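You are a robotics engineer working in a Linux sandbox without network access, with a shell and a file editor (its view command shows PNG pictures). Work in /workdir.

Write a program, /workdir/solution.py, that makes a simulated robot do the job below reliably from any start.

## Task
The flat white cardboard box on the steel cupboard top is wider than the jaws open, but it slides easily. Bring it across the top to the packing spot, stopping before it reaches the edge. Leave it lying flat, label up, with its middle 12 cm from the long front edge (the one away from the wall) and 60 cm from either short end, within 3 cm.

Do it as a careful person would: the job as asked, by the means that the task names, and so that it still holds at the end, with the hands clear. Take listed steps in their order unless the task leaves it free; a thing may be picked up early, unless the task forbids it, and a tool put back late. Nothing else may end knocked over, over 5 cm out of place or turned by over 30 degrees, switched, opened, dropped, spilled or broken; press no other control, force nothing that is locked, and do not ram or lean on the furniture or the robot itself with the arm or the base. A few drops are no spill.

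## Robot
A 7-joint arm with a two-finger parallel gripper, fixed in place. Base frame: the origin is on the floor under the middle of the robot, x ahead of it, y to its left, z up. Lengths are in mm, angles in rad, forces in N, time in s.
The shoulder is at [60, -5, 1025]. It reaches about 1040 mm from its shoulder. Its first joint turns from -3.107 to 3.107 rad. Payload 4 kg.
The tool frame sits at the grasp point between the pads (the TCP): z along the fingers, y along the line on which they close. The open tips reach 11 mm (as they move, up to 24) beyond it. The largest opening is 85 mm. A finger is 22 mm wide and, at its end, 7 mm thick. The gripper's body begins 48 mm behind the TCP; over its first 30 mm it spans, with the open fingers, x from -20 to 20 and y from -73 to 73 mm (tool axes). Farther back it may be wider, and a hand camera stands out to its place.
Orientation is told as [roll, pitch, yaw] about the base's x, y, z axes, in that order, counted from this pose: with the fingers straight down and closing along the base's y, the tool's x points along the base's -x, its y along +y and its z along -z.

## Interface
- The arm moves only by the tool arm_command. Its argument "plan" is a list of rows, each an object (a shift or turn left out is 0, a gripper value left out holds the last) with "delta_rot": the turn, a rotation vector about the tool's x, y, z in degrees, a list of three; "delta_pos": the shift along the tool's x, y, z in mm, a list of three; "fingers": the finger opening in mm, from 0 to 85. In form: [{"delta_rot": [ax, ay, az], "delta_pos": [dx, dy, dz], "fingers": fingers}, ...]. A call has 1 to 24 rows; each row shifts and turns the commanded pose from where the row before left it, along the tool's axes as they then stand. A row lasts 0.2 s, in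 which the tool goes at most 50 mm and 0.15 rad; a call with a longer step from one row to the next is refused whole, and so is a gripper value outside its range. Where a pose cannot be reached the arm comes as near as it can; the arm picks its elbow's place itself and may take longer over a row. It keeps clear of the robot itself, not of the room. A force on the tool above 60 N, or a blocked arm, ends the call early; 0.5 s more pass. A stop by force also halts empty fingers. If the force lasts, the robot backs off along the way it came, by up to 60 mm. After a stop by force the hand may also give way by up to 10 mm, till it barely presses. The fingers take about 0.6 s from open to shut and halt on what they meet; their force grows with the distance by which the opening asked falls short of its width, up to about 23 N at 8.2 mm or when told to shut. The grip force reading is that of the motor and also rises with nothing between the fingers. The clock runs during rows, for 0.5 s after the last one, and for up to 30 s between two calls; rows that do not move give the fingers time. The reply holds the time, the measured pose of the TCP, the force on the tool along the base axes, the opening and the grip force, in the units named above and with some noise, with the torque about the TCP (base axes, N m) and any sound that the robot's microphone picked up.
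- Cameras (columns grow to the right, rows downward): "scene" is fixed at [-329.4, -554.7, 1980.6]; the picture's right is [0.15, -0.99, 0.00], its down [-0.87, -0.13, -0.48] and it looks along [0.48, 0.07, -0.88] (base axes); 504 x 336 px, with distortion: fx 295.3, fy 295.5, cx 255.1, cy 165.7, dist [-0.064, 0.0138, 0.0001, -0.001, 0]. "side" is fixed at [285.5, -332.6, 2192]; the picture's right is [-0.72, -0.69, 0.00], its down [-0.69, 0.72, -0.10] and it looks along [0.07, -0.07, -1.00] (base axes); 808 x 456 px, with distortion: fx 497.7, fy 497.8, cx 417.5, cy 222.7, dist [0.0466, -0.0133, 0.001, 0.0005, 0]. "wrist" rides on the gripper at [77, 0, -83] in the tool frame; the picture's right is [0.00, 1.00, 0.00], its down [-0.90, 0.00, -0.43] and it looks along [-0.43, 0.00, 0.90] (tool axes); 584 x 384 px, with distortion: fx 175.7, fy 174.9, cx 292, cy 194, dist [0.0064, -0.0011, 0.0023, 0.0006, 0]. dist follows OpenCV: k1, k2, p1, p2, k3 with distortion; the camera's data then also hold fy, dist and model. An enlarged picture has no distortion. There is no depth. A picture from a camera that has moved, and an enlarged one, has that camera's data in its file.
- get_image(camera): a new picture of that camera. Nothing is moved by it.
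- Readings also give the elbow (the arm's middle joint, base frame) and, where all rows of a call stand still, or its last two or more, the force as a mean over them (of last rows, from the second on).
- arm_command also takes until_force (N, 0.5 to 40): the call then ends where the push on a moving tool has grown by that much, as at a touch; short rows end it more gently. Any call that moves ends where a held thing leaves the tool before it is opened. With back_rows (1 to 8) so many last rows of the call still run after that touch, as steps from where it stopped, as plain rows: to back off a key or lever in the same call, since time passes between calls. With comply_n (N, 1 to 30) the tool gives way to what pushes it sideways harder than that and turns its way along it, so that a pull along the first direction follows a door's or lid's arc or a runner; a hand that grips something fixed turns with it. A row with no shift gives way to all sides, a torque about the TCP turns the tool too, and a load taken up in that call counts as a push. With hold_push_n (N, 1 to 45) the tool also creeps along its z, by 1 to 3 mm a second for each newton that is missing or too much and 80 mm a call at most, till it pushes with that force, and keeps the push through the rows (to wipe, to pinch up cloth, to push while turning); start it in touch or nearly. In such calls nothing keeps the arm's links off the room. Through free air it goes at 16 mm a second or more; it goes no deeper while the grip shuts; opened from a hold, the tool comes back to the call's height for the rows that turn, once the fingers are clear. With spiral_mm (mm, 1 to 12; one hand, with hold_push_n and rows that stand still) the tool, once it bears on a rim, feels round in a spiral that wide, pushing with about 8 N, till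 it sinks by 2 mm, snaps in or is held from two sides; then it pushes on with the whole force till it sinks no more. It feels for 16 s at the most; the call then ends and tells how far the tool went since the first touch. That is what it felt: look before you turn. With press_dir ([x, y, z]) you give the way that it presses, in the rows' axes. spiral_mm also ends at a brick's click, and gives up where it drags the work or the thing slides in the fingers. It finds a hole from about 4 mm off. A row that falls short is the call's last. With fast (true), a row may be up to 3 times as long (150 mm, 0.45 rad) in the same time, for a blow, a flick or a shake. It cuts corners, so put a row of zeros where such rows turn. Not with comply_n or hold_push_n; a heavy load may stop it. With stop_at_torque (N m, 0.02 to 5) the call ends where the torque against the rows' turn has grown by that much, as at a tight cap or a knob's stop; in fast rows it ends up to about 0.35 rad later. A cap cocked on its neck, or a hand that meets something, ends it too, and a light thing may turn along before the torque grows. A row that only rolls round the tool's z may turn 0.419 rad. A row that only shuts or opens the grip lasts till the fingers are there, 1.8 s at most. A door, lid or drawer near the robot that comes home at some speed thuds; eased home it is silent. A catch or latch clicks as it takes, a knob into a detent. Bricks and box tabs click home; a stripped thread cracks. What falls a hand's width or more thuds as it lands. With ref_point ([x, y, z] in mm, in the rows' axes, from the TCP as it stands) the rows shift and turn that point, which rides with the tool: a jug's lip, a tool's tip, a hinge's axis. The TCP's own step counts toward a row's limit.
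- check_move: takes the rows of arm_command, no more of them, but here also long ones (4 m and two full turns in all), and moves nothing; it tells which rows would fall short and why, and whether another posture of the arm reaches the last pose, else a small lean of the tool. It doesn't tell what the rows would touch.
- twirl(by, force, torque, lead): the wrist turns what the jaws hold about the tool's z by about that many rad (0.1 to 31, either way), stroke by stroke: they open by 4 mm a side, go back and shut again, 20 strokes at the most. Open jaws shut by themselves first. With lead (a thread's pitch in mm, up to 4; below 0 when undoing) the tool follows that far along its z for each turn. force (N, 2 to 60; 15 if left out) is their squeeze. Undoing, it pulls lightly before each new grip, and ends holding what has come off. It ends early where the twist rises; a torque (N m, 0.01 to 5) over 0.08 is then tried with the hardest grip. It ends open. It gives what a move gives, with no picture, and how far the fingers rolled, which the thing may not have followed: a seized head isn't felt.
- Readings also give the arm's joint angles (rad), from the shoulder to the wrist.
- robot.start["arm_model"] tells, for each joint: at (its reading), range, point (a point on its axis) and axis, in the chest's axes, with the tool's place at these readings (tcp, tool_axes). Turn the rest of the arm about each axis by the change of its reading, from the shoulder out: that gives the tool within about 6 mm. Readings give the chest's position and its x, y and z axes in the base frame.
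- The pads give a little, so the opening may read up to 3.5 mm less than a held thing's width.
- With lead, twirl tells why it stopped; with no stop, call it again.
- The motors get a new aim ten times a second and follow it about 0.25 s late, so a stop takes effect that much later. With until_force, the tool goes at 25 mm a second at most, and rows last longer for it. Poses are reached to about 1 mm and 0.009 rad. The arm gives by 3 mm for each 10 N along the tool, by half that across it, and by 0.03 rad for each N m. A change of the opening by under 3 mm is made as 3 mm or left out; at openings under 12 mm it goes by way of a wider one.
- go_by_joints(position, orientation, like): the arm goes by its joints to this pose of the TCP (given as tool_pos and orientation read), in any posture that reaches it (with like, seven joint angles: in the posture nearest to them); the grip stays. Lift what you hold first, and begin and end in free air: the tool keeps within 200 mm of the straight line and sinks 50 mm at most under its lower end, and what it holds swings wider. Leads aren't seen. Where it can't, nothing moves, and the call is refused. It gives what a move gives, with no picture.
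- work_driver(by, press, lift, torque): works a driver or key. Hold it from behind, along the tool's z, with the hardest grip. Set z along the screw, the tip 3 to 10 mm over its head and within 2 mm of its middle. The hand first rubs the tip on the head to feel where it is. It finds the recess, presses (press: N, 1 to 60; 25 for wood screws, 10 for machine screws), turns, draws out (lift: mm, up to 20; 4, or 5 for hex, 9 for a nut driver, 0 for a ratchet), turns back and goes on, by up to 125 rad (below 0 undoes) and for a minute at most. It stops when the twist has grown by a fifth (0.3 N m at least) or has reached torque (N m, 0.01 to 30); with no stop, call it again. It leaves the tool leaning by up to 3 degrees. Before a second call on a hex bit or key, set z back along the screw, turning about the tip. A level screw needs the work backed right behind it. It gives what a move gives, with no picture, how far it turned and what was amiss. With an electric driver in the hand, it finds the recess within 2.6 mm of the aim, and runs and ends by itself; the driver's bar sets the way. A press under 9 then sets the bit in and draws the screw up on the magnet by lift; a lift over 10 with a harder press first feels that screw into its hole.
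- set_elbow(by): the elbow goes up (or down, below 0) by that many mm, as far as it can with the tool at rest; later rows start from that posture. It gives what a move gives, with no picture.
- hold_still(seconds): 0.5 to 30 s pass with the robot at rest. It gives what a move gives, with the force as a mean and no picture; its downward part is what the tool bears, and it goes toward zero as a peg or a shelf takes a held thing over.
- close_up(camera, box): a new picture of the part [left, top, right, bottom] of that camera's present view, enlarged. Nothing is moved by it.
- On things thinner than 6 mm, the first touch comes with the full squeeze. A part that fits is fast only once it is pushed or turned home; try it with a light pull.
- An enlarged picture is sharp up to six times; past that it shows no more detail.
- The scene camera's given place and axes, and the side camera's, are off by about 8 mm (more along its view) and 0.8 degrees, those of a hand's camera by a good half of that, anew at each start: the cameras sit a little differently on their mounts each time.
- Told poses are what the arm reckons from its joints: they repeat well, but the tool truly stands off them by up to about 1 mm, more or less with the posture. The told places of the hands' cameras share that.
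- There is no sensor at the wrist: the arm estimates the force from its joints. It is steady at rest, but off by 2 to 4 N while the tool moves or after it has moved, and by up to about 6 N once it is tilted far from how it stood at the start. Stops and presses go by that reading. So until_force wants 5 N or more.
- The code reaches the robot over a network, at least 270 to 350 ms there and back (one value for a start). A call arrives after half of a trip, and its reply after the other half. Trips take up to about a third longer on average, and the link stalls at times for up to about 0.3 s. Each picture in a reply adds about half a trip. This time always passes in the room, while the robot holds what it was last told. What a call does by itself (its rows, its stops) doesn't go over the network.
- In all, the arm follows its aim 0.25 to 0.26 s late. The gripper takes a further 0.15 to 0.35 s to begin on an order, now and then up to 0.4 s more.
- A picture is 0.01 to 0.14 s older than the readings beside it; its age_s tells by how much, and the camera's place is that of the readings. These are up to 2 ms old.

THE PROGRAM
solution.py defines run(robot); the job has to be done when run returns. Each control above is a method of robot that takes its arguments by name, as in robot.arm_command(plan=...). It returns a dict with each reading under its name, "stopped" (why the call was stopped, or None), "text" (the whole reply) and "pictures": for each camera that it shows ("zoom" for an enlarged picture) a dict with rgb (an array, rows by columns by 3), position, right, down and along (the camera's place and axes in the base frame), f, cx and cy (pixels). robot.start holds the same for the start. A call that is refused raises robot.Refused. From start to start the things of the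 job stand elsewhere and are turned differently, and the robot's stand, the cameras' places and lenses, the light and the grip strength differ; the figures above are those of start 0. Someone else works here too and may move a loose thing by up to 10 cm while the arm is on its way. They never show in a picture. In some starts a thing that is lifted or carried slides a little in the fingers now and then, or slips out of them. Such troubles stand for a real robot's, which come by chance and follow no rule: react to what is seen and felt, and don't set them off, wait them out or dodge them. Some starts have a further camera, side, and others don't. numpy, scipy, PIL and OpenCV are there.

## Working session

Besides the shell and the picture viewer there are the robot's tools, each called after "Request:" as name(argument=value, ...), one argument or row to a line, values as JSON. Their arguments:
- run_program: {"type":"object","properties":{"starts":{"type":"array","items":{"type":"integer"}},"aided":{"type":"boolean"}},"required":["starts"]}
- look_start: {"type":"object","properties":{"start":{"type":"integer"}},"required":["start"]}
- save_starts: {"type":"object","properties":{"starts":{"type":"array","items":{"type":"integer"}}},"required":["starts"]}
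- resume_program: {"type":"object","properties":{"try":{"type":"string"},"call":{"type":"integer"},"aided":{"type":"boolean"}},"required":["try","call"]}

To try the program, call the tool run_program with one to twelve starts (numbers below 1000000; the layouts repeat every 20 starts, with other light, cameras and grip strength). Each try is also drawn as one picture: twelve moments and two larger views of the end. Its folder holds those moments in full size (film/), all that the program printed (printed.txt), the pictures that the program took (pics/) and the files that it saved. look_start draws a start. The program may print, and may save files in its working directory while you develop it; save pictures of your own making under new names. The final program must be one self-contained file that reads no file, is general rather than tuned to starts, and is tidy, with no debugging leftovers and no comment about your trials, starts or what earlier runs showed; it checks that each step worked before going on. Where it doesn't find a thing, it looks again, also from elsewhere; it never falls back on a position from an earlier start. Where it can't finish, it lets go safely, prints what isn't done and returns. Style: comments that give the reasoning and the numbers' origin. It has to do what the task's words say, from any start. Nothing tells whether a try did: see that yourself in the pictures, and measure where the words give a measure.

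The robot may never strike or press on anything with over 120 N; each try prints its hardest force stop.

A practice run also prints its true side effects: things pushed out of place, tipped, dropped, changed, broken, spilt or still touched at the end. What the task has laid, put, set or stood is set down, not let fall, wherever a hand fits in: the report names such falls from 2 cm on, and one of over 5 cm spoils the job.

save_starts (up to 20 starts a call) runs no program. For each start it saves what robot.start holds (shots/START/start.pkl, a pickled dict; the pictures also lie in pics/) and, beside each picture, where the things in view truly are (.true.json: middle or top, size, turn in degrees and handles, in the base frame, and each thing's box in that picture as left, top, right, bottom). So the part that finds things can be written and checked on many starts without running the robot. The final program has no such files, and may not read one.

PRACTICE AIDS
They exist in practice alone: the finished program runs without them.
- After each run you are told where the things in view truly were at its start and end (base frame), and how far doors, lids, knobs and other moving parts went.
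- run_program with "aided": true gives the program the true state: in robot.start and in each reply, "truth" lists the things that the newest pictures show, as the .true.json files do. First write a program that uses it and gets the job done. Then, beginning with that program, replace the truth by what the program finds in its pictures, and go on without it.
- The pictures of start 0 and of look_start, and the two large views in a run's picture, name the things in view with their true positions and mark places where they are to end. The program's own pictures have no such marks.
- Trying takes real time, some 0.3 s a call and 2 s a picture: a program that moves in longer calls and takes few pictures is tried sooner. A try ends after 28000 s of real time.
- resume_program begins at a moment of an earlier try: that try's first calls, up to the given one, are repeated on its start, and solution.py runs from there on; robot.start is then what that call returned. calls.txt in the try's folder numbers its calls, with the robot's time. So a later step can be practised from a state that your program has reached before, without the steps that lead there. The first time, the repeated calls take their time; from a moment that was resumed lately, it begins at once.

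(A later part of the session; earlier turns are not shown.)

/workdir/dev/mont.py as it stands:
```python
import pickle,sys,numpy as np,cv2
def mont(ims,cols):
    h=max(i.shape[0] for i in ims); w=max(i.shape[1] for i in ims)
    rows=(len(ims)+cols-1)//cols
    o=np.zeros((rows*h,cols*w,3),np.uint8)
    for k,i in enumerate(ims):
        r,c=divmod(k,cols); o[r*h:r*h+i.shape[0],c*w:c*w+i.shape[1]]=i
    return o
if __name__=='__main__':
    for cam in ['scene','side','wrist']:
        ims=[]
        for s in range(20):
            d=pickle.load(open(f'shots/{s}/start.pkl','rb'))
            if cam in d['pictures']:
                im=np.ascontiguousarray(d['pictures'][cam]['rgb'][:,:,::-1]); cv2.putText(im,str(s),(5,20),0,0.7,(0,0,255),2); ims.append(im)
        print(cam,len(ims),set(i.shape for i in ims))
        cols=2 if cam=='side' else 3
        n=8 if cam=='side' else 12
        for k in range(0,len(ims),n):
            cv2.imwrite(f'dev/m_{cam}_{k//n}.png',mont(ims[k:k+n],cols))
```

View /workdir/dev/m_scene_1.png

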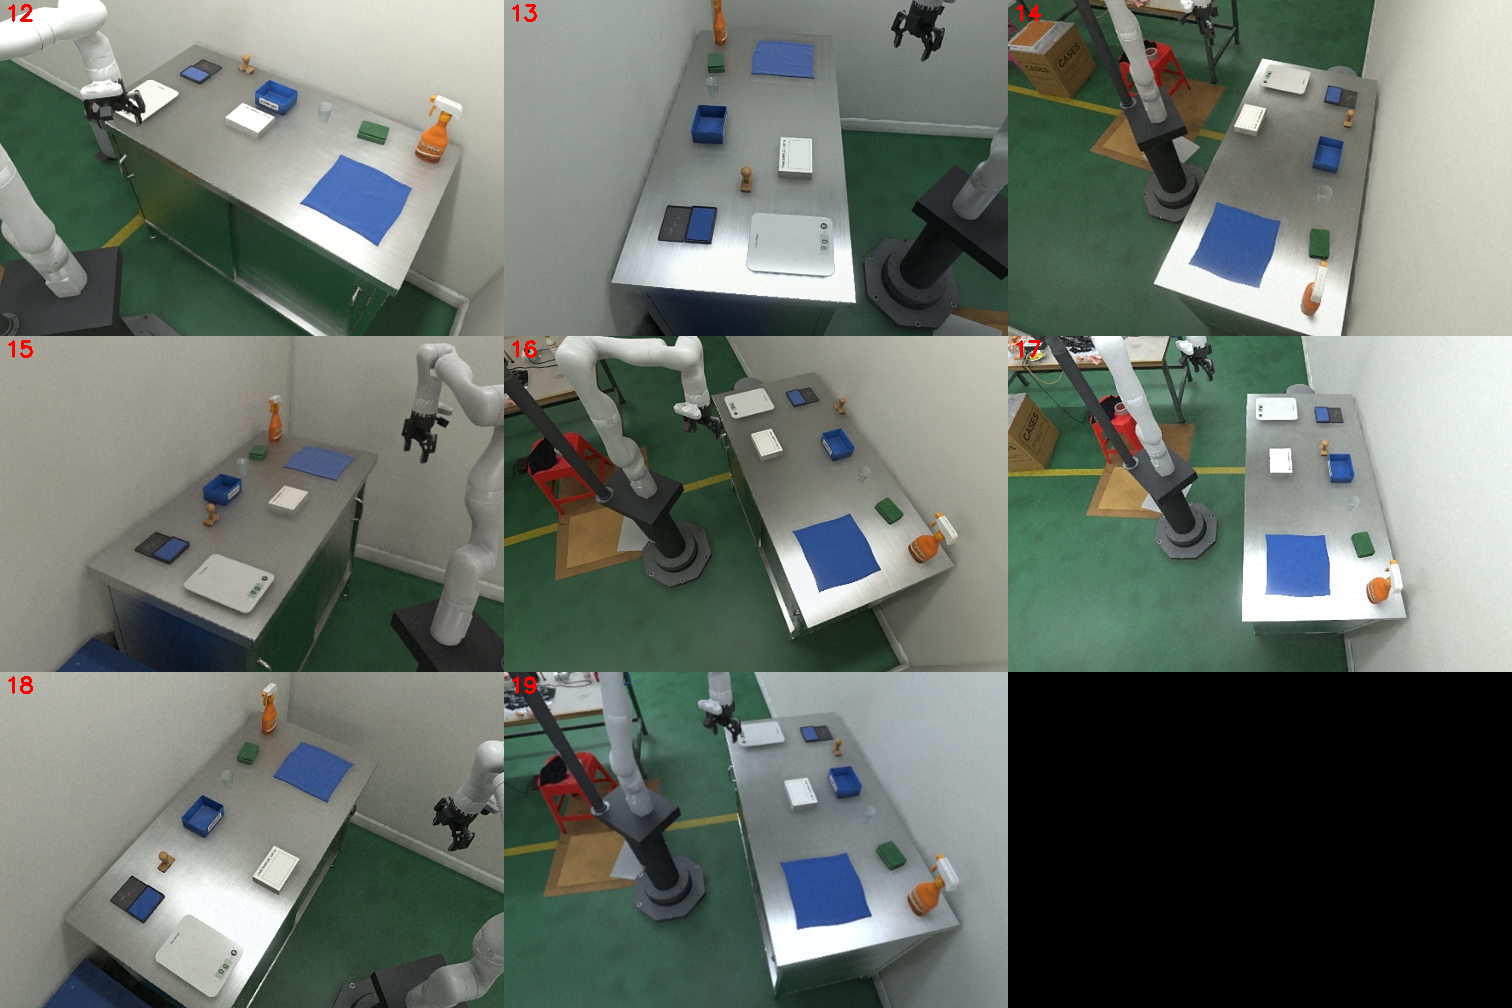

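View /workdir/dev/m_wrist_0.png

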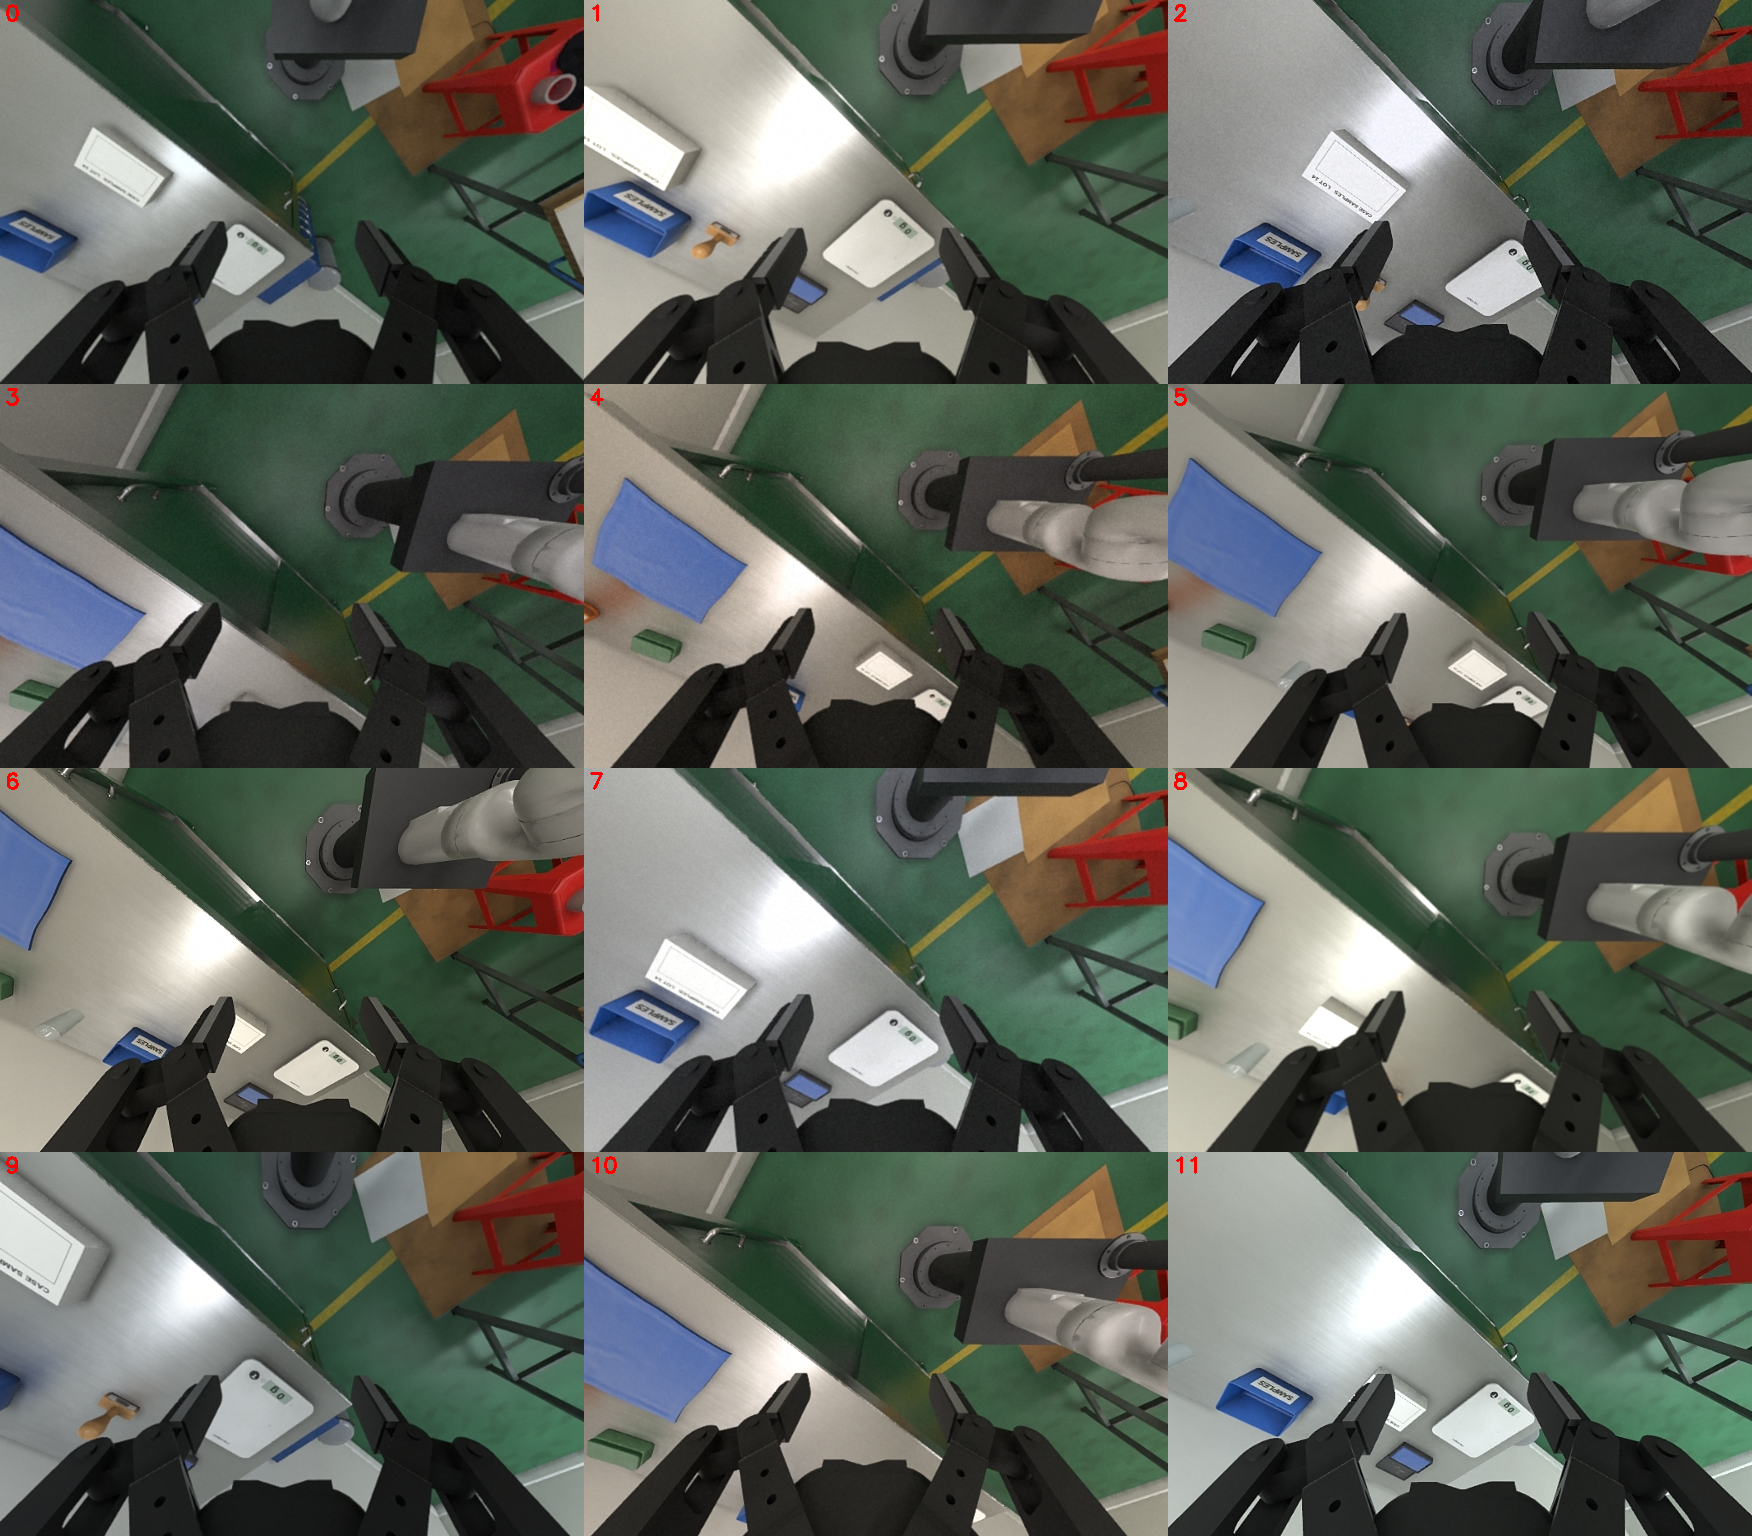

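```bash
cd /workdir; cat shots/2/pics/*.true.json | python3 -c "
import sys,re
print(set(re.findall(r'\"name\": \"([^\"]*)\"',sys.stdin.read())))"; cat shots/*/pics/*.true.json | grep -o '"name": "[^"]*"' | sort | uniq -c; grep -h -o '{"name": "[^"]*door[^}]*}' shots/2/pics/*.true.json; python3 - <<'E'
import pickle,numpy as np
np.set_printoptions(precision=2,suppress=True,linewidth=200)
for s in range(20):
    d=pickle.load(open(f'shots/{s}/start.pkl','rb'))
    p=d['pictures']
    print(s,d['joint angles'],p['scene']['position'],p['scene']['f'],p['side']['f'],p['wrist']['f'],p['wrist']['position']-d['tool_pos'],p['wrist']['along'],p['scene']['model'],p['wrist']['model'],p['side']['model'])
E
```

```text
{'sample box', 'rubber stamp', 'sample scale', 'sample scale tare button', 'supply cupboard top'}
      6 "name": "rubber stamp"
     60 "name": "sample box"
     33 "name": "sample scale tare button"
     24 "name": "sample scale"
     60 "name": "supply cupboard top"
0 [0.049, 0.014, 0.339, 1.375, -0.005, 1.754, -2.852] [-329.4 -554.7 1980.6] 295.3 497.7 175.7 [-77.1  -0.7  83.7] [ 0.43  0.   -0.9 ] radial radial radial
1 [-0.367, 0.218, 0.365, 1.272, -0.077, 1.665, -2.426] [-482.1 -365.9 1857.8] 414.8 614.5 175.7 [-77.5  -0.1  83.6] [ 0.43  0.   -0.9 ] radial radial radial
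2 [-0.609, 0.208, 0.293, 1.349, -0.059, 1.59, -2.246] [-460.2 -621.3 1873. ] 311.5 614.5 175.7 [-77.4  -0.8  82.9] [ 0.43 -0.   -0.9 ] radial radial radial
3 [-1.33, 0.278, 0.377, 1.4, -0.101, 1.484, -1.438] [ 974.2  490.4 2000.6] 425.0 614.5 175.7 [-78.8   0.   82.5] [ 0.43 -0.   -0.9 ] radial radial radial
4 [-1.204, 0.141, 0.408, 1.25, -0.058, 1.759, -1.545] [ 480.1  227.4 1920.1] 397.0 506.0 175.7 [-77.    0.8  83.4] [ 0.43 -0.   -0.9 ] radial radial radial
5 [-1.121, 0.119, 0.349, 1.297, -0.042, 1.733, -1.681] [ 431.9  422.2 1686.8] 387.1 614.5 175.7 [-76.2   0.2  83.2] [ 0.43 -0.   -0.9 ] radial radial radial
6 [-0.705, 0.073, 0.442, 1.363, -0.033, 1.71, -2.0] [1308.5  -21.7 2106.2] 387.1 491.6 175.7 [-77.5  -0.7  83.4] [ 0.43  0.   -0.9 ] radial radial radial
7 [-0.164, 0.243, 0.532, 1.37, -0.124, 1.559, -2.456] [-302.2 -972.1 1861.2] 310.9 614.5 175.7 [-77.5  -0.7  83.4] [ 0.43 -0.   -0.9 ] radial radial radial
8 [-1.511, 0.127, 0.007, 1.468, -0.002, 1.545, -1.621] [ 882.4  -93.5 1938.5] 313.1 349.9 175.7 [-76.5   0.2  83.3] [ 0.43 -0.   -0.9 ] radial radial radial
9 [0.208, 0.267, 0.564, 1.428, -0.143, 1.485, -2.791] [-256.7 -916.8 1917.1] 299.1 614.5 175.7 [-76.8   0.4  83.4] [ 0.43 -0.   -0.9 ] radial radial radial
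10 [-1.613, 0.15, 0.017, 1.55, -0.003, 1.442, -1.51] [ 631.9  221.6 1906.7] 409.3 614.5 175.7 [-76.3   0.   83.7] [ 0.43 -0.   -0.9 ] radial radial radial
11 [-0.293, 0.157, 0.408, 1.342, -0.063, 1.655, -2.45] [-218.2 -997.9 1926.5] 298.3 497.6 175.7 [-76.9   0.7  83.5] [ 0.43  0.   -0.9 ] radial radial radial
12 [-0.735, 0.04, 0.051, 1.576, -0.002, 1.525, -2.356] [-508.1 -464.6 1766.3] 373.4 329.2 175.7 [-77.1  -0.3  83.3] [ 0.43 -0.   -0.9 ] radial radial radial
13 [-1.164, 0.129, 0.374, 1.278, -0.047, 1.742, -1.614] [1028.1   61.9 1771. ] 364.5 614.5 175.7 [-77.3  -0.2  83.6] [ 0.43 -0.   -0.9 ] radial radial radial
14 [0.007, 0.037, 0.628, 1.292, -0.023, 1.82, -2.527] [   -2.2 -1265.2  1932. ] 319.9 322.0 175.7 [-76.9   0.4  83.3] [ 0.43  0.   -0.9 ] radial radial radial
15 [-1.33, 0.155, 0.457, 1.319, -0.073, 1.677, -1.367] [ 864.3  663.4 1767.9] 425.0 335.6 175.7 [-77.9   0.7  83.2] [ 0.43 -0.01 -0.9 ] radial radial radial
16 [-1.189, 0.082, 0.0, 1.456, -0.003, 1.6, -1.951] [-390.4 -813.2 1923. ] 287.0 516.4 175.7 [-77.3  -0.5  83. ] [ 0.43 -0.   -0.9 ] radial radial radial
17 [0.002, 0.016, 0.223, 1.358, -0.007, 1.77, -2.92] [-228.3 -996.4 1972. ] 281.4 354.2 175.7 [-76.3   0.   83.6] [ 0.43  0.   -0.9 ] radial radial radial
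18 [-1.653, 0.173, 0.255, 1.384, -0.045, 1.588, -1.236] [ 627.4   88.5 2026.5] 378.3 346.7 175.7 [-77.   -0.3  83.2] [ 0.43 -0.   -0.9 ] radial radial radial
19 [-0.546, 0.25, 0.464, 1.372, -0.11, 1.545, -2.138] [-430.6 -980.1 1830.8] 305.6 502.2 175.7 [-76.2   0.2  83.5] [ 0.43 -0.   -0.9 ] radial radial radial
```

```bash
cd /workdir; cat > solution.py <<'E'
import numpy as np, time
from scipy.spatial.transform import Rotation as Rot
np.set_printoptions(precision=1,suppress=True,linewidth=200)
R0=np.diag([-1.,1,-1])
def rot_of(r): return Rot.from_euler('xyz',r['orientation']).as_matrix()@R0
def hand(az,tilt):
    d=np.array([np.cos(az),np.sin(az),0]); up=np.array([0,0,1.])
    z=d*np.sin(tilt)-up*np.cos(tilt); x=d*np.cos(tilt)+up*np.sin(tilt)
    return np.column_stack([x,np.cross(z,x),z])
class Arm:
    def __init__(s,robot): s.r=robot; s.last=robot.start
    def rows(s,p,R,step=45,fingers=None):
        p0=np.array(s.last['tool_pos']); Ra=rot_of(s.last)
        rv=Rot.from_matrix(Ra.T@R).as_rotvec()
        n=int(max(1,np.ceil(np.linalg.norm(p-p0)/step),np.ceil(np.linalg.norm(rv)/0.14)))
        out=[]
        for k in range(n):
            Rk=Ra@Rot.from_rotvec(rv*k/n).as_matrix()
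            row={'delta_pos':(Rk.T@(p-p0)/n).tolist(),'delta_rot':np.degrees(rv/n).tolist()}
            if fingers is not None: row['fingers']=fingers
            out.append(row)
        return out
    def move(s,p,R,step=45,fingers=None,**kw):
        rows=s.rows(np.array(p,float),R,step,fingers)
        for k in range(0,len(rows),24):
            s.last=s.r.arm_command(plan=rows[k:k+24],**kw)
        l=s.last
        print('move',np.array(p),'->',l['tool_pos'],'rot err',np.degrees(Rot.from_matrix(R.T@rot_of(l)).magnitude()).round(1),l['ft_force'],l['stopped'],l['joint angles'],l['opening'],l['clock'],list(l['pictures']))
        return l
def truth(r,name):
    for t in r.get('truth',[]):
        if t['name']==name: return t
def run(robot):
    a=Arm(robot)
    top=truth(robot.start,'supply cupboard top'); box=truth(robot.start,'sample box')
    y=np.radians(top['yaw']); u=np.array([np.cos(y),np.sin(y),0]); v=np.array([-u[1],u[0],0]); c=np.array(top['top'])
    goal=c-178*v
    azv=np.arctan2(v[1],v[0])
    p=np.array(a.last['tool_pos']); 
    a.move([p[0],p[1],1250],hand(np.pi/2*1.0+np.pi,0))
    r=a.move(goal-120*v+[0,0,420],hand(azv,np.radians(35)),fingers=85)
    print(r['text'])
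    r=robot.get_image(camera='wrist'); print(r['text']); box=truth(r,'sample box') or box; print(box)
    b=np.array(box['centre']); b[2]=935
    az=np.arctan2(b[1]+5,b[0]-60); dist=np.hypot(b[1]+5,b[0]-60)
    tilt=np.radians(20 if dist<740 else 38)
    R=hand(az,tilt)
    r=a.move(b-R[:,2]*150,R,fingers=55); r=robot.get_image(camera='wrist'); box=truth(r,'sample box') or box; print(box)
    b=np.array(box['centre']); b[2]=935
    r=a.move(b-R[:,2]*15+[0,0,25],R); r=robot.get_image(camera='wrist'); box=truth(r,'sample box') or box; print(box)
    b=np.array(box['centre']); b[2]=935
    r=a.move(b-R[:,2]*15+[0,0,-10],R,step=4,until_force=6); print(r['text'])
    r=robot.hold_still(seconds=0.5); a.last=r; print(r['text'])
    r=robot.get_image(camera='wrist'); print(truth(r,'sample box'))
    p=np.array(a.last['tool_pos']); d=goal-b; d[2]=0
    r=a.move(p+d,R,step=15,hold_push_n=8,press_dir=(R.T@[0,0,-1]).tolist()); print(r['text'])
    r=robot.get_image(camera='wrist'); print(truth(r,'sample box'),goal)
    p=np.array(a.last['tool_pos'])
    r=a.move(p+[0,0,60],R,step=20)
    r=a.move(goal-120*v+[0,0,420],hand(azv,np.radians(35)),fingers=85)
    r=robot.get_image(camera='wrist'); print(truth(r,'sample box'),goal)
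E
```

```text
(no output)
```

Request:
run_program(
  starts=[0,10],
  aided=true,
)

```text
start 0: the program ran to its end; ended at 26 s after 15 calls; force stops 0; side effects: none; picture: runs/002_start0/film.png
truly, at the start (base frame, mm): sample box middle [403.0, -430.0, 917.0], turned -135.0 degrees; supply cupboard top top [444.0, -656.0, 900.0], turned -135.0 degrees; sample scale tare button middle [575.0, -214.0, 919.0], slid to -0.0 (shut 0.0, open 2.0); sample scale middle [675.0, -236.0, 909.0], turned -135.0 degrees
truly, at the end (base frame, mm): sample box middle [313.0, -532.0, 917.0], turned -135.0 degrees; supply cupboard top top [444.0, -656.0, 900.0], turned -135.0 degrees
truly, parts that move: sample scale tare button slides from 0 (shut) to 2 (open) mm: -0 at the start, -0 to -0 on the way, -0 at the end
 much as was asked; the commanded pose now lies on the row's line, as far along as the tool got [-0.552, 0.449, 0.653, 1.738, -0.52, 0.738, 0.55] 55.2 16.5 []
clock: 16.5
tool_pos: [360.0, -449.8, 956.9]
orientation: [0.0, 0.36, 2.248]
ft_force: [-0.7, 1.6, 0.2]
ft_torque: [-0.06, -0.06, 0.03]
opening: 55.2
finger_force: 0.5
joint angles: [-0.552, 0.449, 0.653, 1.738, -0.52, 0.738, 0.55]
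elbow: [214.9, -103.0, 1402.1]
joints allow a turn about the tool's z of: [4.189, -3.84]
chest position: [-0.1, 0.0, 1024.9]
chest axes: [[1.0, 0.0, 0.0], [0.0, 1.0, 0.0], [0.0, 0.0, 1.0]]
stopped in row 14: the force on the tool changed by as much as was asked; the commanded pose now lies on the row's line, as far along as the tool got
clock: 17.9
tool_pos: [360.3, -449.9, 956.8]
orientation: [0.0, 0.36, 2.25]
ft_force: [-1.0, 1.2, 0.2]
mean force: [-1.0, 1.32, 0.27]
ft_torque: [-0.07, -0.03, 0.04]
opening: 55.5
finger_force: 0.2
joint angles: [-0.552, 0.449, 0.653, 1.738, -0.52, 0.738, 0.55]
elbow: [214.9, -103.0, 1402.1]
chest position: [-0.1, 0.0, 1024.9]
chest axes: [[1.0, 0.0, 0.0], [0.0, 1.0, 0.0], [0.0, 0.0, 1.0]]
{'name': 'sample box', 'centre': [332.0, -470.0, 917.0], 'size': [140.0, 100.0, 35.0], 'yaw': -135.0, 'tilt': 0, 'foot_top_z': [900.0, 935.0]}
move [ 339.4 -515.   956.8] -> [341.1, -515.0, 956.3] rot err 0.3 [-1.0, 4.3, 7.6] None [-0.728, 0.548, 0.609, 1.567, -0.571, 0.836, 0.651] 56.0 20.2 []
clock: 20.2
tool_pos: [341.1, -515.0, 956.3]
orientation: [0.0, 0.354, 2.252]
ft_force: [-1.0, 4.3, 7.6]
ft_torque: [-0.15, -0.08, 0.07]
opening: 56.0
finger_force: 1.7
joint angles: [-0.728, 0.548, 0.609, 1.567, -0.571, 0.836, 0.651]
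elbow: [222.1, -153.0, 1381.9]
joints allow a turn about the tool's z of: [4.014, -3.665]
chest position: [-0.2, 0.2, 1024.9]
chest axes: [[1.0, 0.0, 0.0001], [0.0, 1.0, -0.0002], [-0.0001, 0.0002, 1.0]]
{'name': 'sample box', 'centre': [313.0, -532.0, 917.0], 'size': [140.0, 100.0, 35.0], 'yaw': -135.0, 'tilt': 0, 'foot_top_z': [900.0, 935.0]} [ 318.1 -530.1  900. ]
move [ 341.1 -515.  1016.3] -> [339.7, -514.8, 1010.5] rot err 0.3 [-0.9, 0.3, -1.7] None [-0.709, 0.501, 0.648, 1.457, -0.497, 0.988, 0.574] 55.2 22.2 []
move [ 233.3 -445.3 1320. ] -> [234.6, -445.6, 1318.7] rot err 0.3 [-1.7, 0.8, -0.2] None [-0.808, 0.084, 0.719, 1.086, -0.445, 1.508, 0.639] 85.2 25.4 []
{'name': 'sample box', 'centre': [313.0, -532.0, 917.0], 'size': [140.0, 100.0, 35.0], 'yaw': -135.0, 'tilt': 0, 'foot_top_z': [900.0, 935.0]} [ 318.1 -530.1  900. ]

start 10: the program ran to its end; ended at 29 s after 16 calls; force stops 0; side effects: none; picture: runs/002_start10/film.png
truly, at the start (base frame, mm): sample box middle [744.0, -500.0, 917.0], turned -135.0 degrees; supply cupboard top top [444.0, -585.0, 900.0], turned -135.0 degrees
truly, at the end (base frame, mm): sample box middle [305.0, -447.0, 917.0], turned -137.0 degrees; supply cupboard top top [444.0, -585.0, 900.0], turned -135.0 degrees
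truly, parts that move: sample scale tare button slides from 0 (shut) to 2 (open) mm: -0 at the start, -0 to -0 on the way, -0 at the end
.185] 55.1 11.3 []
{'name': 'sample box', 'centre': [659.0, -453.0, 917.0], 'size': [140.0, 100.0, 35.0], 'yaw': -137.0, 'tilt': 0, 'foot_top_z': [900.0, 935.0]}
move [ 651.5 -447.6  936.8] -> [680.8, -462.2, 957.1] rot err 1.2 [1.8, -2.2, 4.0] None [-0.806, 0.796, -0.311, 1.22, 0.41, 0.489, -0.265] 55.1 17.3 []
clock: 17.3
tool_pos: [680.8, -462.2, 957.1]
orientation: [-0.012, 0.682, 2.506]
ft_force: [1.8, -2.2, 4.0]
ft_torque: [0.5, 0.04, 0.38]
opening: 55.1
finger_force: 0.4
joint angles: [-0.806, 0.796, -0.311, 1.22, 0.41, 0.489, -0.265]
elbow: [262.9, -220.0, 1321.1]
joints allow a turn about the tool's z of: [3.665, -3.665]
chest position: [-0.2, 0.0, 1024.7]
chest axes: [[1.0, 0.0, 0.0], [0.0, 1.0, 0.0], [0.0, 0.0, 1.0]]
clock: 18.6
tool_pos: [680.8, -462.2, 957.1]
orientation: [-0.012, 0.682, 2.506]
ft_force: [1.7, -2.1, 4.2]
mean force: [1.72, -2.09, 4.1]
ft_torque: [0.48, 0.05, 0.37]
opening: 55.1
finger_force: 0.7
joint angles: [-0.806, 0.796, -0.311, 1.218, 0.41, 0.49, -0.265]
elbow: [262.9, -220.0, 1321.1]
chest position: [-0.2, 0.0, 1024.7]
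chest axes: [[1.0, 0.0, 0.0], [0.0, 1.0, 0.0], [0.0, 0.0, 1.0]]
{'name': 'sample box', 'centre': [640.0, -443.0, 917.0], 'size': [140.0, 100.0, 35.0], 'yaw': -135.0, 'tilt': 0, 'foot_top_z': [900.0, 935.0]}
move [ 339.9 -468.3  957.1] -> [341.1, -468.7, 957.3] rot err 0.4 [2.6, -0.8, 8.2] None [-1.864, 0.529, -0.887, 1.946, 0.295, 0.25, 0.288] 55.5 24.5 []
clock: 24.5
tool_pos: [341.1, -468.7, 957.3]
orientation: [0.002, 0.669, 2.519]
ft_force: [2.6, -0.8, 8.2]
ft_torque: [0.48, -0.19, 0.21]
opening: 55.5
finger_force: 1.8
joint angles: [-1.864, 0.529, -0.887, 1.946, 0.295, 0.25, 0.288]
elbow: [-8.0, -197.1, 1389.8]
joints allow a turn about the tool's z of: [4.538, -3.665]
chest position: [-0.2, 0.1, 1024.7]
chest axes: [[1.0, 0.0, 0.0], [0.0, 1.0, -0.0001], [0.0, 0.0001, 1.0]]
{'name': 'sample box', 'centre': [305.0, -447.0, 917.0], 'size': [140.0, 100.0, 35.0], 'yaw': -137.0, 'tilt': 0, 'foot_top_z': [900.0, 935.0]} [ 318.1 -459.1  900. ]
move [ 341.1 -468.7 1017.3] -> [339.4, -468.8, 1014.2] rot err 0.7 [0.7, -2.1, 0.3] None [-1.95, 0.459, -1.005, 1.838, 0.223, 0.45, 0.319] 55.1 26.4 []
move [ 233.3 -374.3 1320. ] -> [233.8, -374.4, 1319.6] rot err 0.4 [-0.9, -1.1, 0.5] None [-2.791, 0.316, -1.993, 1.203, 0.239, 1.445, 0.126] 85.1 28.9 []
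{'name': 'sample box', 'centre': [305.0, -447.0, 917.0], 'size': [140.0, 100.0, 35.0], 'yaw': -137.0, 'tilt': 0, 'foot_top_z': [900.0, 935.0]} [ 318.1 -459.1  900. ]
```

```bash
cd /workdir; ls runs/002_start0 runs/002_start0/pics; cat runs/002_start0/calls.txt | cut -c1-200; grep -E "^move|^\{|stopped" runs/002_start0/printed.txt; echo; grep -E "^move|^\{|stopped" runs/002_start10/printed.txt
```

```text
runs/002_start0:
calls.txt
film
film.png
pics
printed.txt
solution.py

runs/002_start0/pics:
000_scene.json
000_scene.png
000_side.json
000_side.png
000_wrist.json
000_wrist.png
004_wrist.json
004_wrist.png
006_wrist.json
006_wrist.png
009_wrist.json
009_wrist.png
013_wrist.json
013_wrist.png
015_wrist.json
015_wrist.png
019_wrist.json
019_wrist.png
1 3.2 s arm_command
2 6.9 s arm_command
3 7.2 s get_image
4 10.5 s arm_command
5 10.8 s get_image
6 12.4 s arm_command
7 12.7 s get_image
8 16.5 s arm_command
9 17.9 s hold_still
10 18.2 s get_image
11 20.2 s arm_command
12 20.6 s get_image
13 22.2 s arm_command
14 25.4 s arm_command
15 25.8 s get_image
move [ 366.5  -86.5 1250. ] -> [366.8, -87.0, 1250.5] rot err 0.1 [-1.8, 0.3, -2.0] None [0.0, 0.054, 0.311, 1.143, -0.019, 1.944, -1.267] 85.2 3.2 []
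move [ 233.3 -445.3 1320. ] -> [232.7, -443.7, 1320.2] rot err 0.4 [-1.7, -0.2, -1.2] None [-0.576, 0.094, 1.004, 1.089, -0.489, 1.529, 0.675] 85.2 6.9 []
{'name': 'sample box', 'centre': [403.0, -430.0, 917.0], 'size': [140.0, 100.0, 35.0], 'yaw': -135.0, 'tilt': 0, 'foot_top_z': [900.0, 935.0]}
move [ 370.8 -390.1 1076. ] -> [370.6, -390.0, 1077.3] rot err 0.2 [-0.4, 0.7, -0.3] None [-0.283, 0.244, 0.803, 1.604, -0.267, 1.033, 0.248] 55.2 10.5 []
{'name': 'sample box', 'centre': [403.0, -430.0, 917.0], 'size': [140.0, 100.0, 35.0], 'yaw': -135.0, 'tilt': 0, 'foot_top_z': [900.0, 935.0]}
move [ 399.8 -426.   974.1] -> [399.2, -426.2, 973.1] rot err 0.4 [-1.2, 1.3, 1.0] None [-0.426, 0.45, 0.695, 1.682, -0.466, 0.803, 0.405] 55.2 12.4 []
{'name': 'sample box', 'centre': [339.0, -465.0, 917.0], 'size': [140.0, 100.0, 35.0], 'yaw': -135.0, 'tilt': 0, 'foot_top_z': [900.0, 935.0]}
move [ 335.8 -461.   939.1] -> [360.0, -449.8, 956.9] rot err 0.6 [-0.7, 1.6, 0.2] stopped in row 14: the force on the tool changed by as much as was asked; the commanded pose now lies on the row's line, as far along as the tool got [-0.552, 0.449, 0.653, 1.738, -0.52, 0.738, 0.55] 55.2 16.5 []
stopped in row 14: the force on the tool changed by as much as was asked; the commanded pose now lies on the row's line, as far along as the tool got
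{'name': 'sample box', 'centre': [332.0, -470.0, 917.0], 'size': [140.0, 100.0, 35.0], 'yaw': -135.0, 'tilt': 0, 'foot_top_z': [900.0, 935.0]}
move [ 339.4 -515.   956.8] -> [341.1, -515.0, 956.3] rot err 0.3 [-1.0, 4.3, 7.6] None [-0.728, 0.548, 0.609, 1.567, -0.571, 0.836, 0.651] 56.0 20.2 []
{'name': 'sample box', 'centre': [313.0, -532.0, 917.0], 'size': [140.0, 100.0, 35.0], 'yaw': -135.0, 'tilt': 0, 'foot_top_z': [900.0, 935.0]} [ 318.1 -530.1  900. ]
move [ 341.1 -515.  1016.3] -> [339.7, -514.8, 1010.5] rot err 0.3 [-0.9, 0.3, -1.7] None [-0.709, 0.501, 0.648, 1.457, -0.497, 0.988, 0.574] 55.2 22.2 []
move [ 233.3 -445.3 1320. ] -> [234.6, -445.6, 1318.7] rot err 0.3 [-1.7, 0.8, -0.2] None [-0.808, 0.084, 0.719, 1.086, -0.445, 1.508, 0.639] 85.2 25.4 []
{'name': 'sample box', 'centre': [313.0, -532.0, 917.0], 'size': [140.0, 100.0, 35.0], 'yaw': -135.0, 'tilt': 0, 'foot_top_z': [900.0, 935.0]} [ 318.1 -530.1  900. ]

move [  40.6 -374.3 1250. ] -> [40.2, -374.0, 1250.7] rot err 0.4 [0.2, -0.3, 0.4] None [-1.679, 0.202, -0.072, 0.967, 0.012, 1.967, 0.044] 85.1 3.2 []
move [ 233.3 -374.3 1320. ] -> [234.5, -374.4, 1319.5] rot err 0.5 [0.4, -1.6, 1.1] None [-1.546, -0.07, -0.148, 1.213, -0.342, 1.491, 0.548] 85.1 5.8 []
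{'name': 'sample box', 'centre': [744.0, -500.0, 917.0], 'size': [140.0, 100.0, 35.0], 'yaw': -135.0, 'tilt': 0, 'foot_top_z': [900.0, 935.0]}
move [ 669.2 -445.9 1053.2] -> [669.4, -446.9, 1054.2] rot err 0.3 [0.7, -1.1, 1.7] None [-0.822, 0.689, -0.386, 1.1, 0.391, 0.742, -0.227] 55.1 9.4 []
{'name': 'sample box', 'centre': [744.0, -500.0, 917.0], 'size': [140.0, 100.0, 35.0], 'yaw': -135.0, 'tilt': 0, 'foot_top_z': [900.0, 935.0]}
move [ 736.5 -494.6  971.8] -> [737.4, -492.8, 973.0] rot err 0.1 [0.1, -1.3, 2.7] None [-0.752, 0.962, -0.349, 0.813, 0.401, 0.747, -0.185] 55.1 11.3 []
{'name': 'sample box', 'centre': [659.0, -453.0, 917.0], 'size': [140.0, 100.0, 35.0], 'yaw': -137.0, 'tilt': 0, 'foot_top_z': [900.0, 935.0]}
move [ 651.5 -447.6  936.8] -> [680.8, -462.2, 957.1] rot err 1.2 [1.8, -2.2, 4.0] None [-0.806, 0.796, -0.311, 1.22, 0.41, 0.489, -0.265] 55.1 17.3 []
{'name': 'sample box', 'centre': [640.0, -443.0, 917.0], 'size': [140.0, 100.0, 35.0], 'yaw': -135.0, 'tilt': 0, 'foot_top_z': [900.0, 935.0]}
move [ 339.9 -468.3  957.1] -> [341.1, -468.7, 957.3] rot err 0.4 [2.6, -0.8, 8.2] None [-1.864, 0.529, -0.887, 1.946, 0.295, 0.25, 0.288] 55.5 24.5 []
{'name': 'sample box', 'centre': [305.0, -447.0, 917.0], 'size': [140.0, 100.0, 35.0], 'yaw': -137.0, 'tilt': 0, 'foot_top_z': [900.0, 935.0]} [ 318.1 -459.1  900. ]
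move [ 341.1 -468.7 1017.3] -> [339.4, -468.8, 1014.2] rot err 0.7 [0.7, -2.1, 0.3] None [-1.95, 0.459, -1.005, 1.838, 0.223, 0.45, 0.319] 55.1 26.4 []
move [ 233.3 -374.3 1320. ] -> [233.8, -374.4, 1319.6] rot err 0.4 [-0.9, -1.1, 0.5] None [-2.791, 0.316, -1.993, 1.203, 0.239, 1.445, 0.126] 85.1 28.9 []
{'name': 'sample box', 'centre': [305.0, -447.0, 917.0], 'size': [140.0, 100.0, 35.0], 'yaw': -137.0, 'tilt': 0, 'foot_top_z': [900.0, 935.0]} [ 318.1 -459.1  900. ]
```

View /workdir/runs/002_start10/film.png

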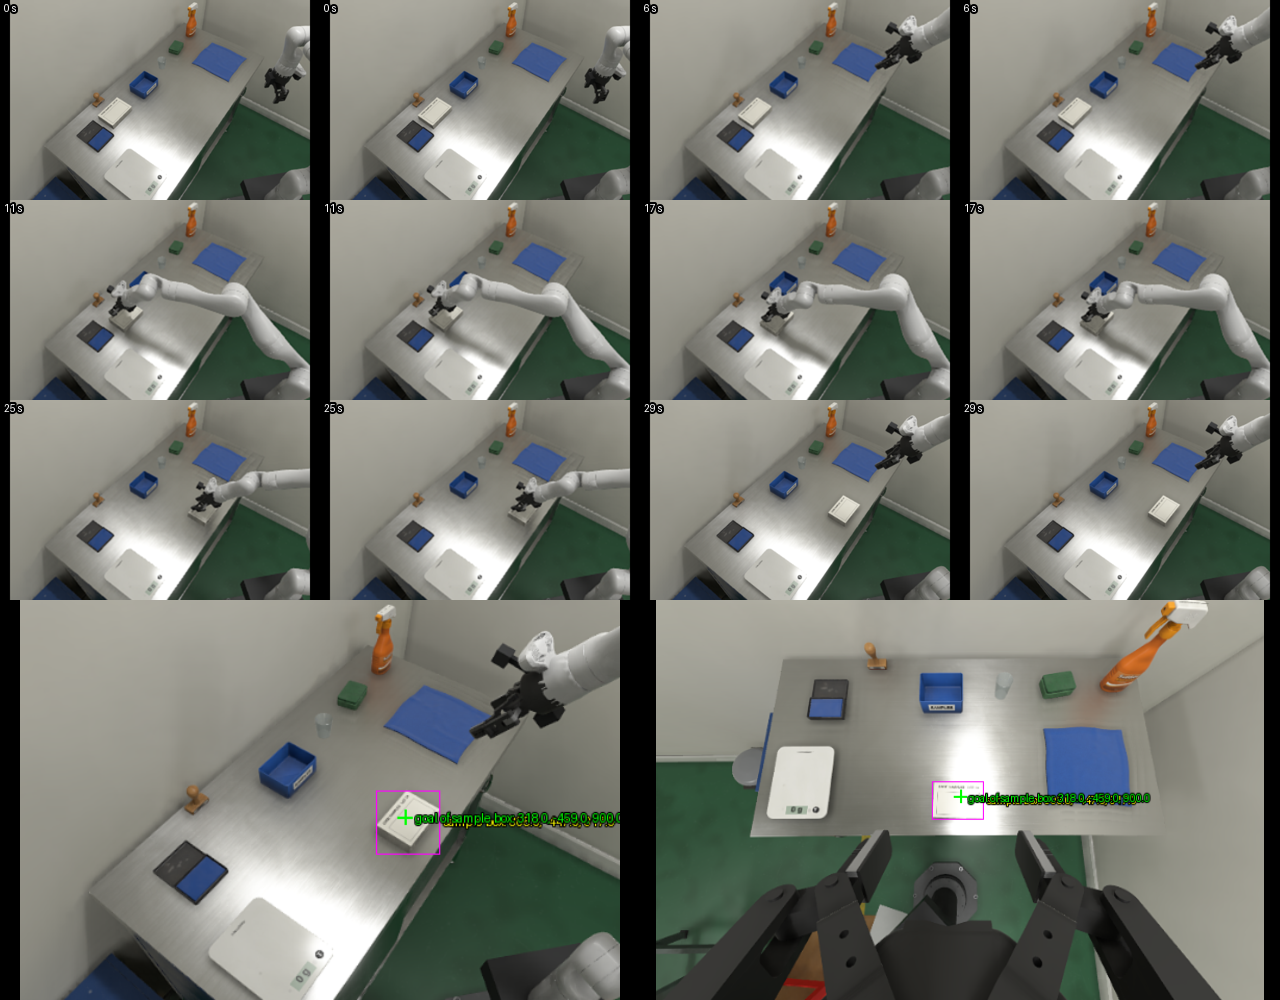

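```bash
cd /workdir; cat > dev/mr.py <<'E'
import sys,glob,cv2
sys.path.insert(0,'dev')
from mont import mont
fs=[f for a in sys.argv[2:] for f in sorted(glob.glob(a))]
ims=[]
for f in fs:
    i=cv2.imread(f); cv2.putText(i,f.replace('runs/','').replace('pics/',''),(5,20),0,0.5,(0,0,255),1); ims.append(i)
cv2.imwrite('dev/m.png',mont(ims,int(sys.argv[1])))
E
python3 dev/mr.py 3 'runs/002_start0/pics/0[01][1-9]_wrist.png' 'runs/002_start10/pics/0[012][0-9]_wrist.png'; cat runs/002_start0/pics/004_wrist.json
```

```text
{"position": [244.0, -454.5, 1432.5], "right": [-0.7088, -0.7054, 0.0051], "down": [-0.6964, 0.6986, -0.1645], "along": [0.1125, -0.1201, -0.9864], "f": 175.7, "cx": 292.0, "cy": 194.0, "fy": 174.9, "dist": [0.0064, -0.0011, 0.0023, 0.0006, 0], "model": "radial", "age_s": 0.029}
```

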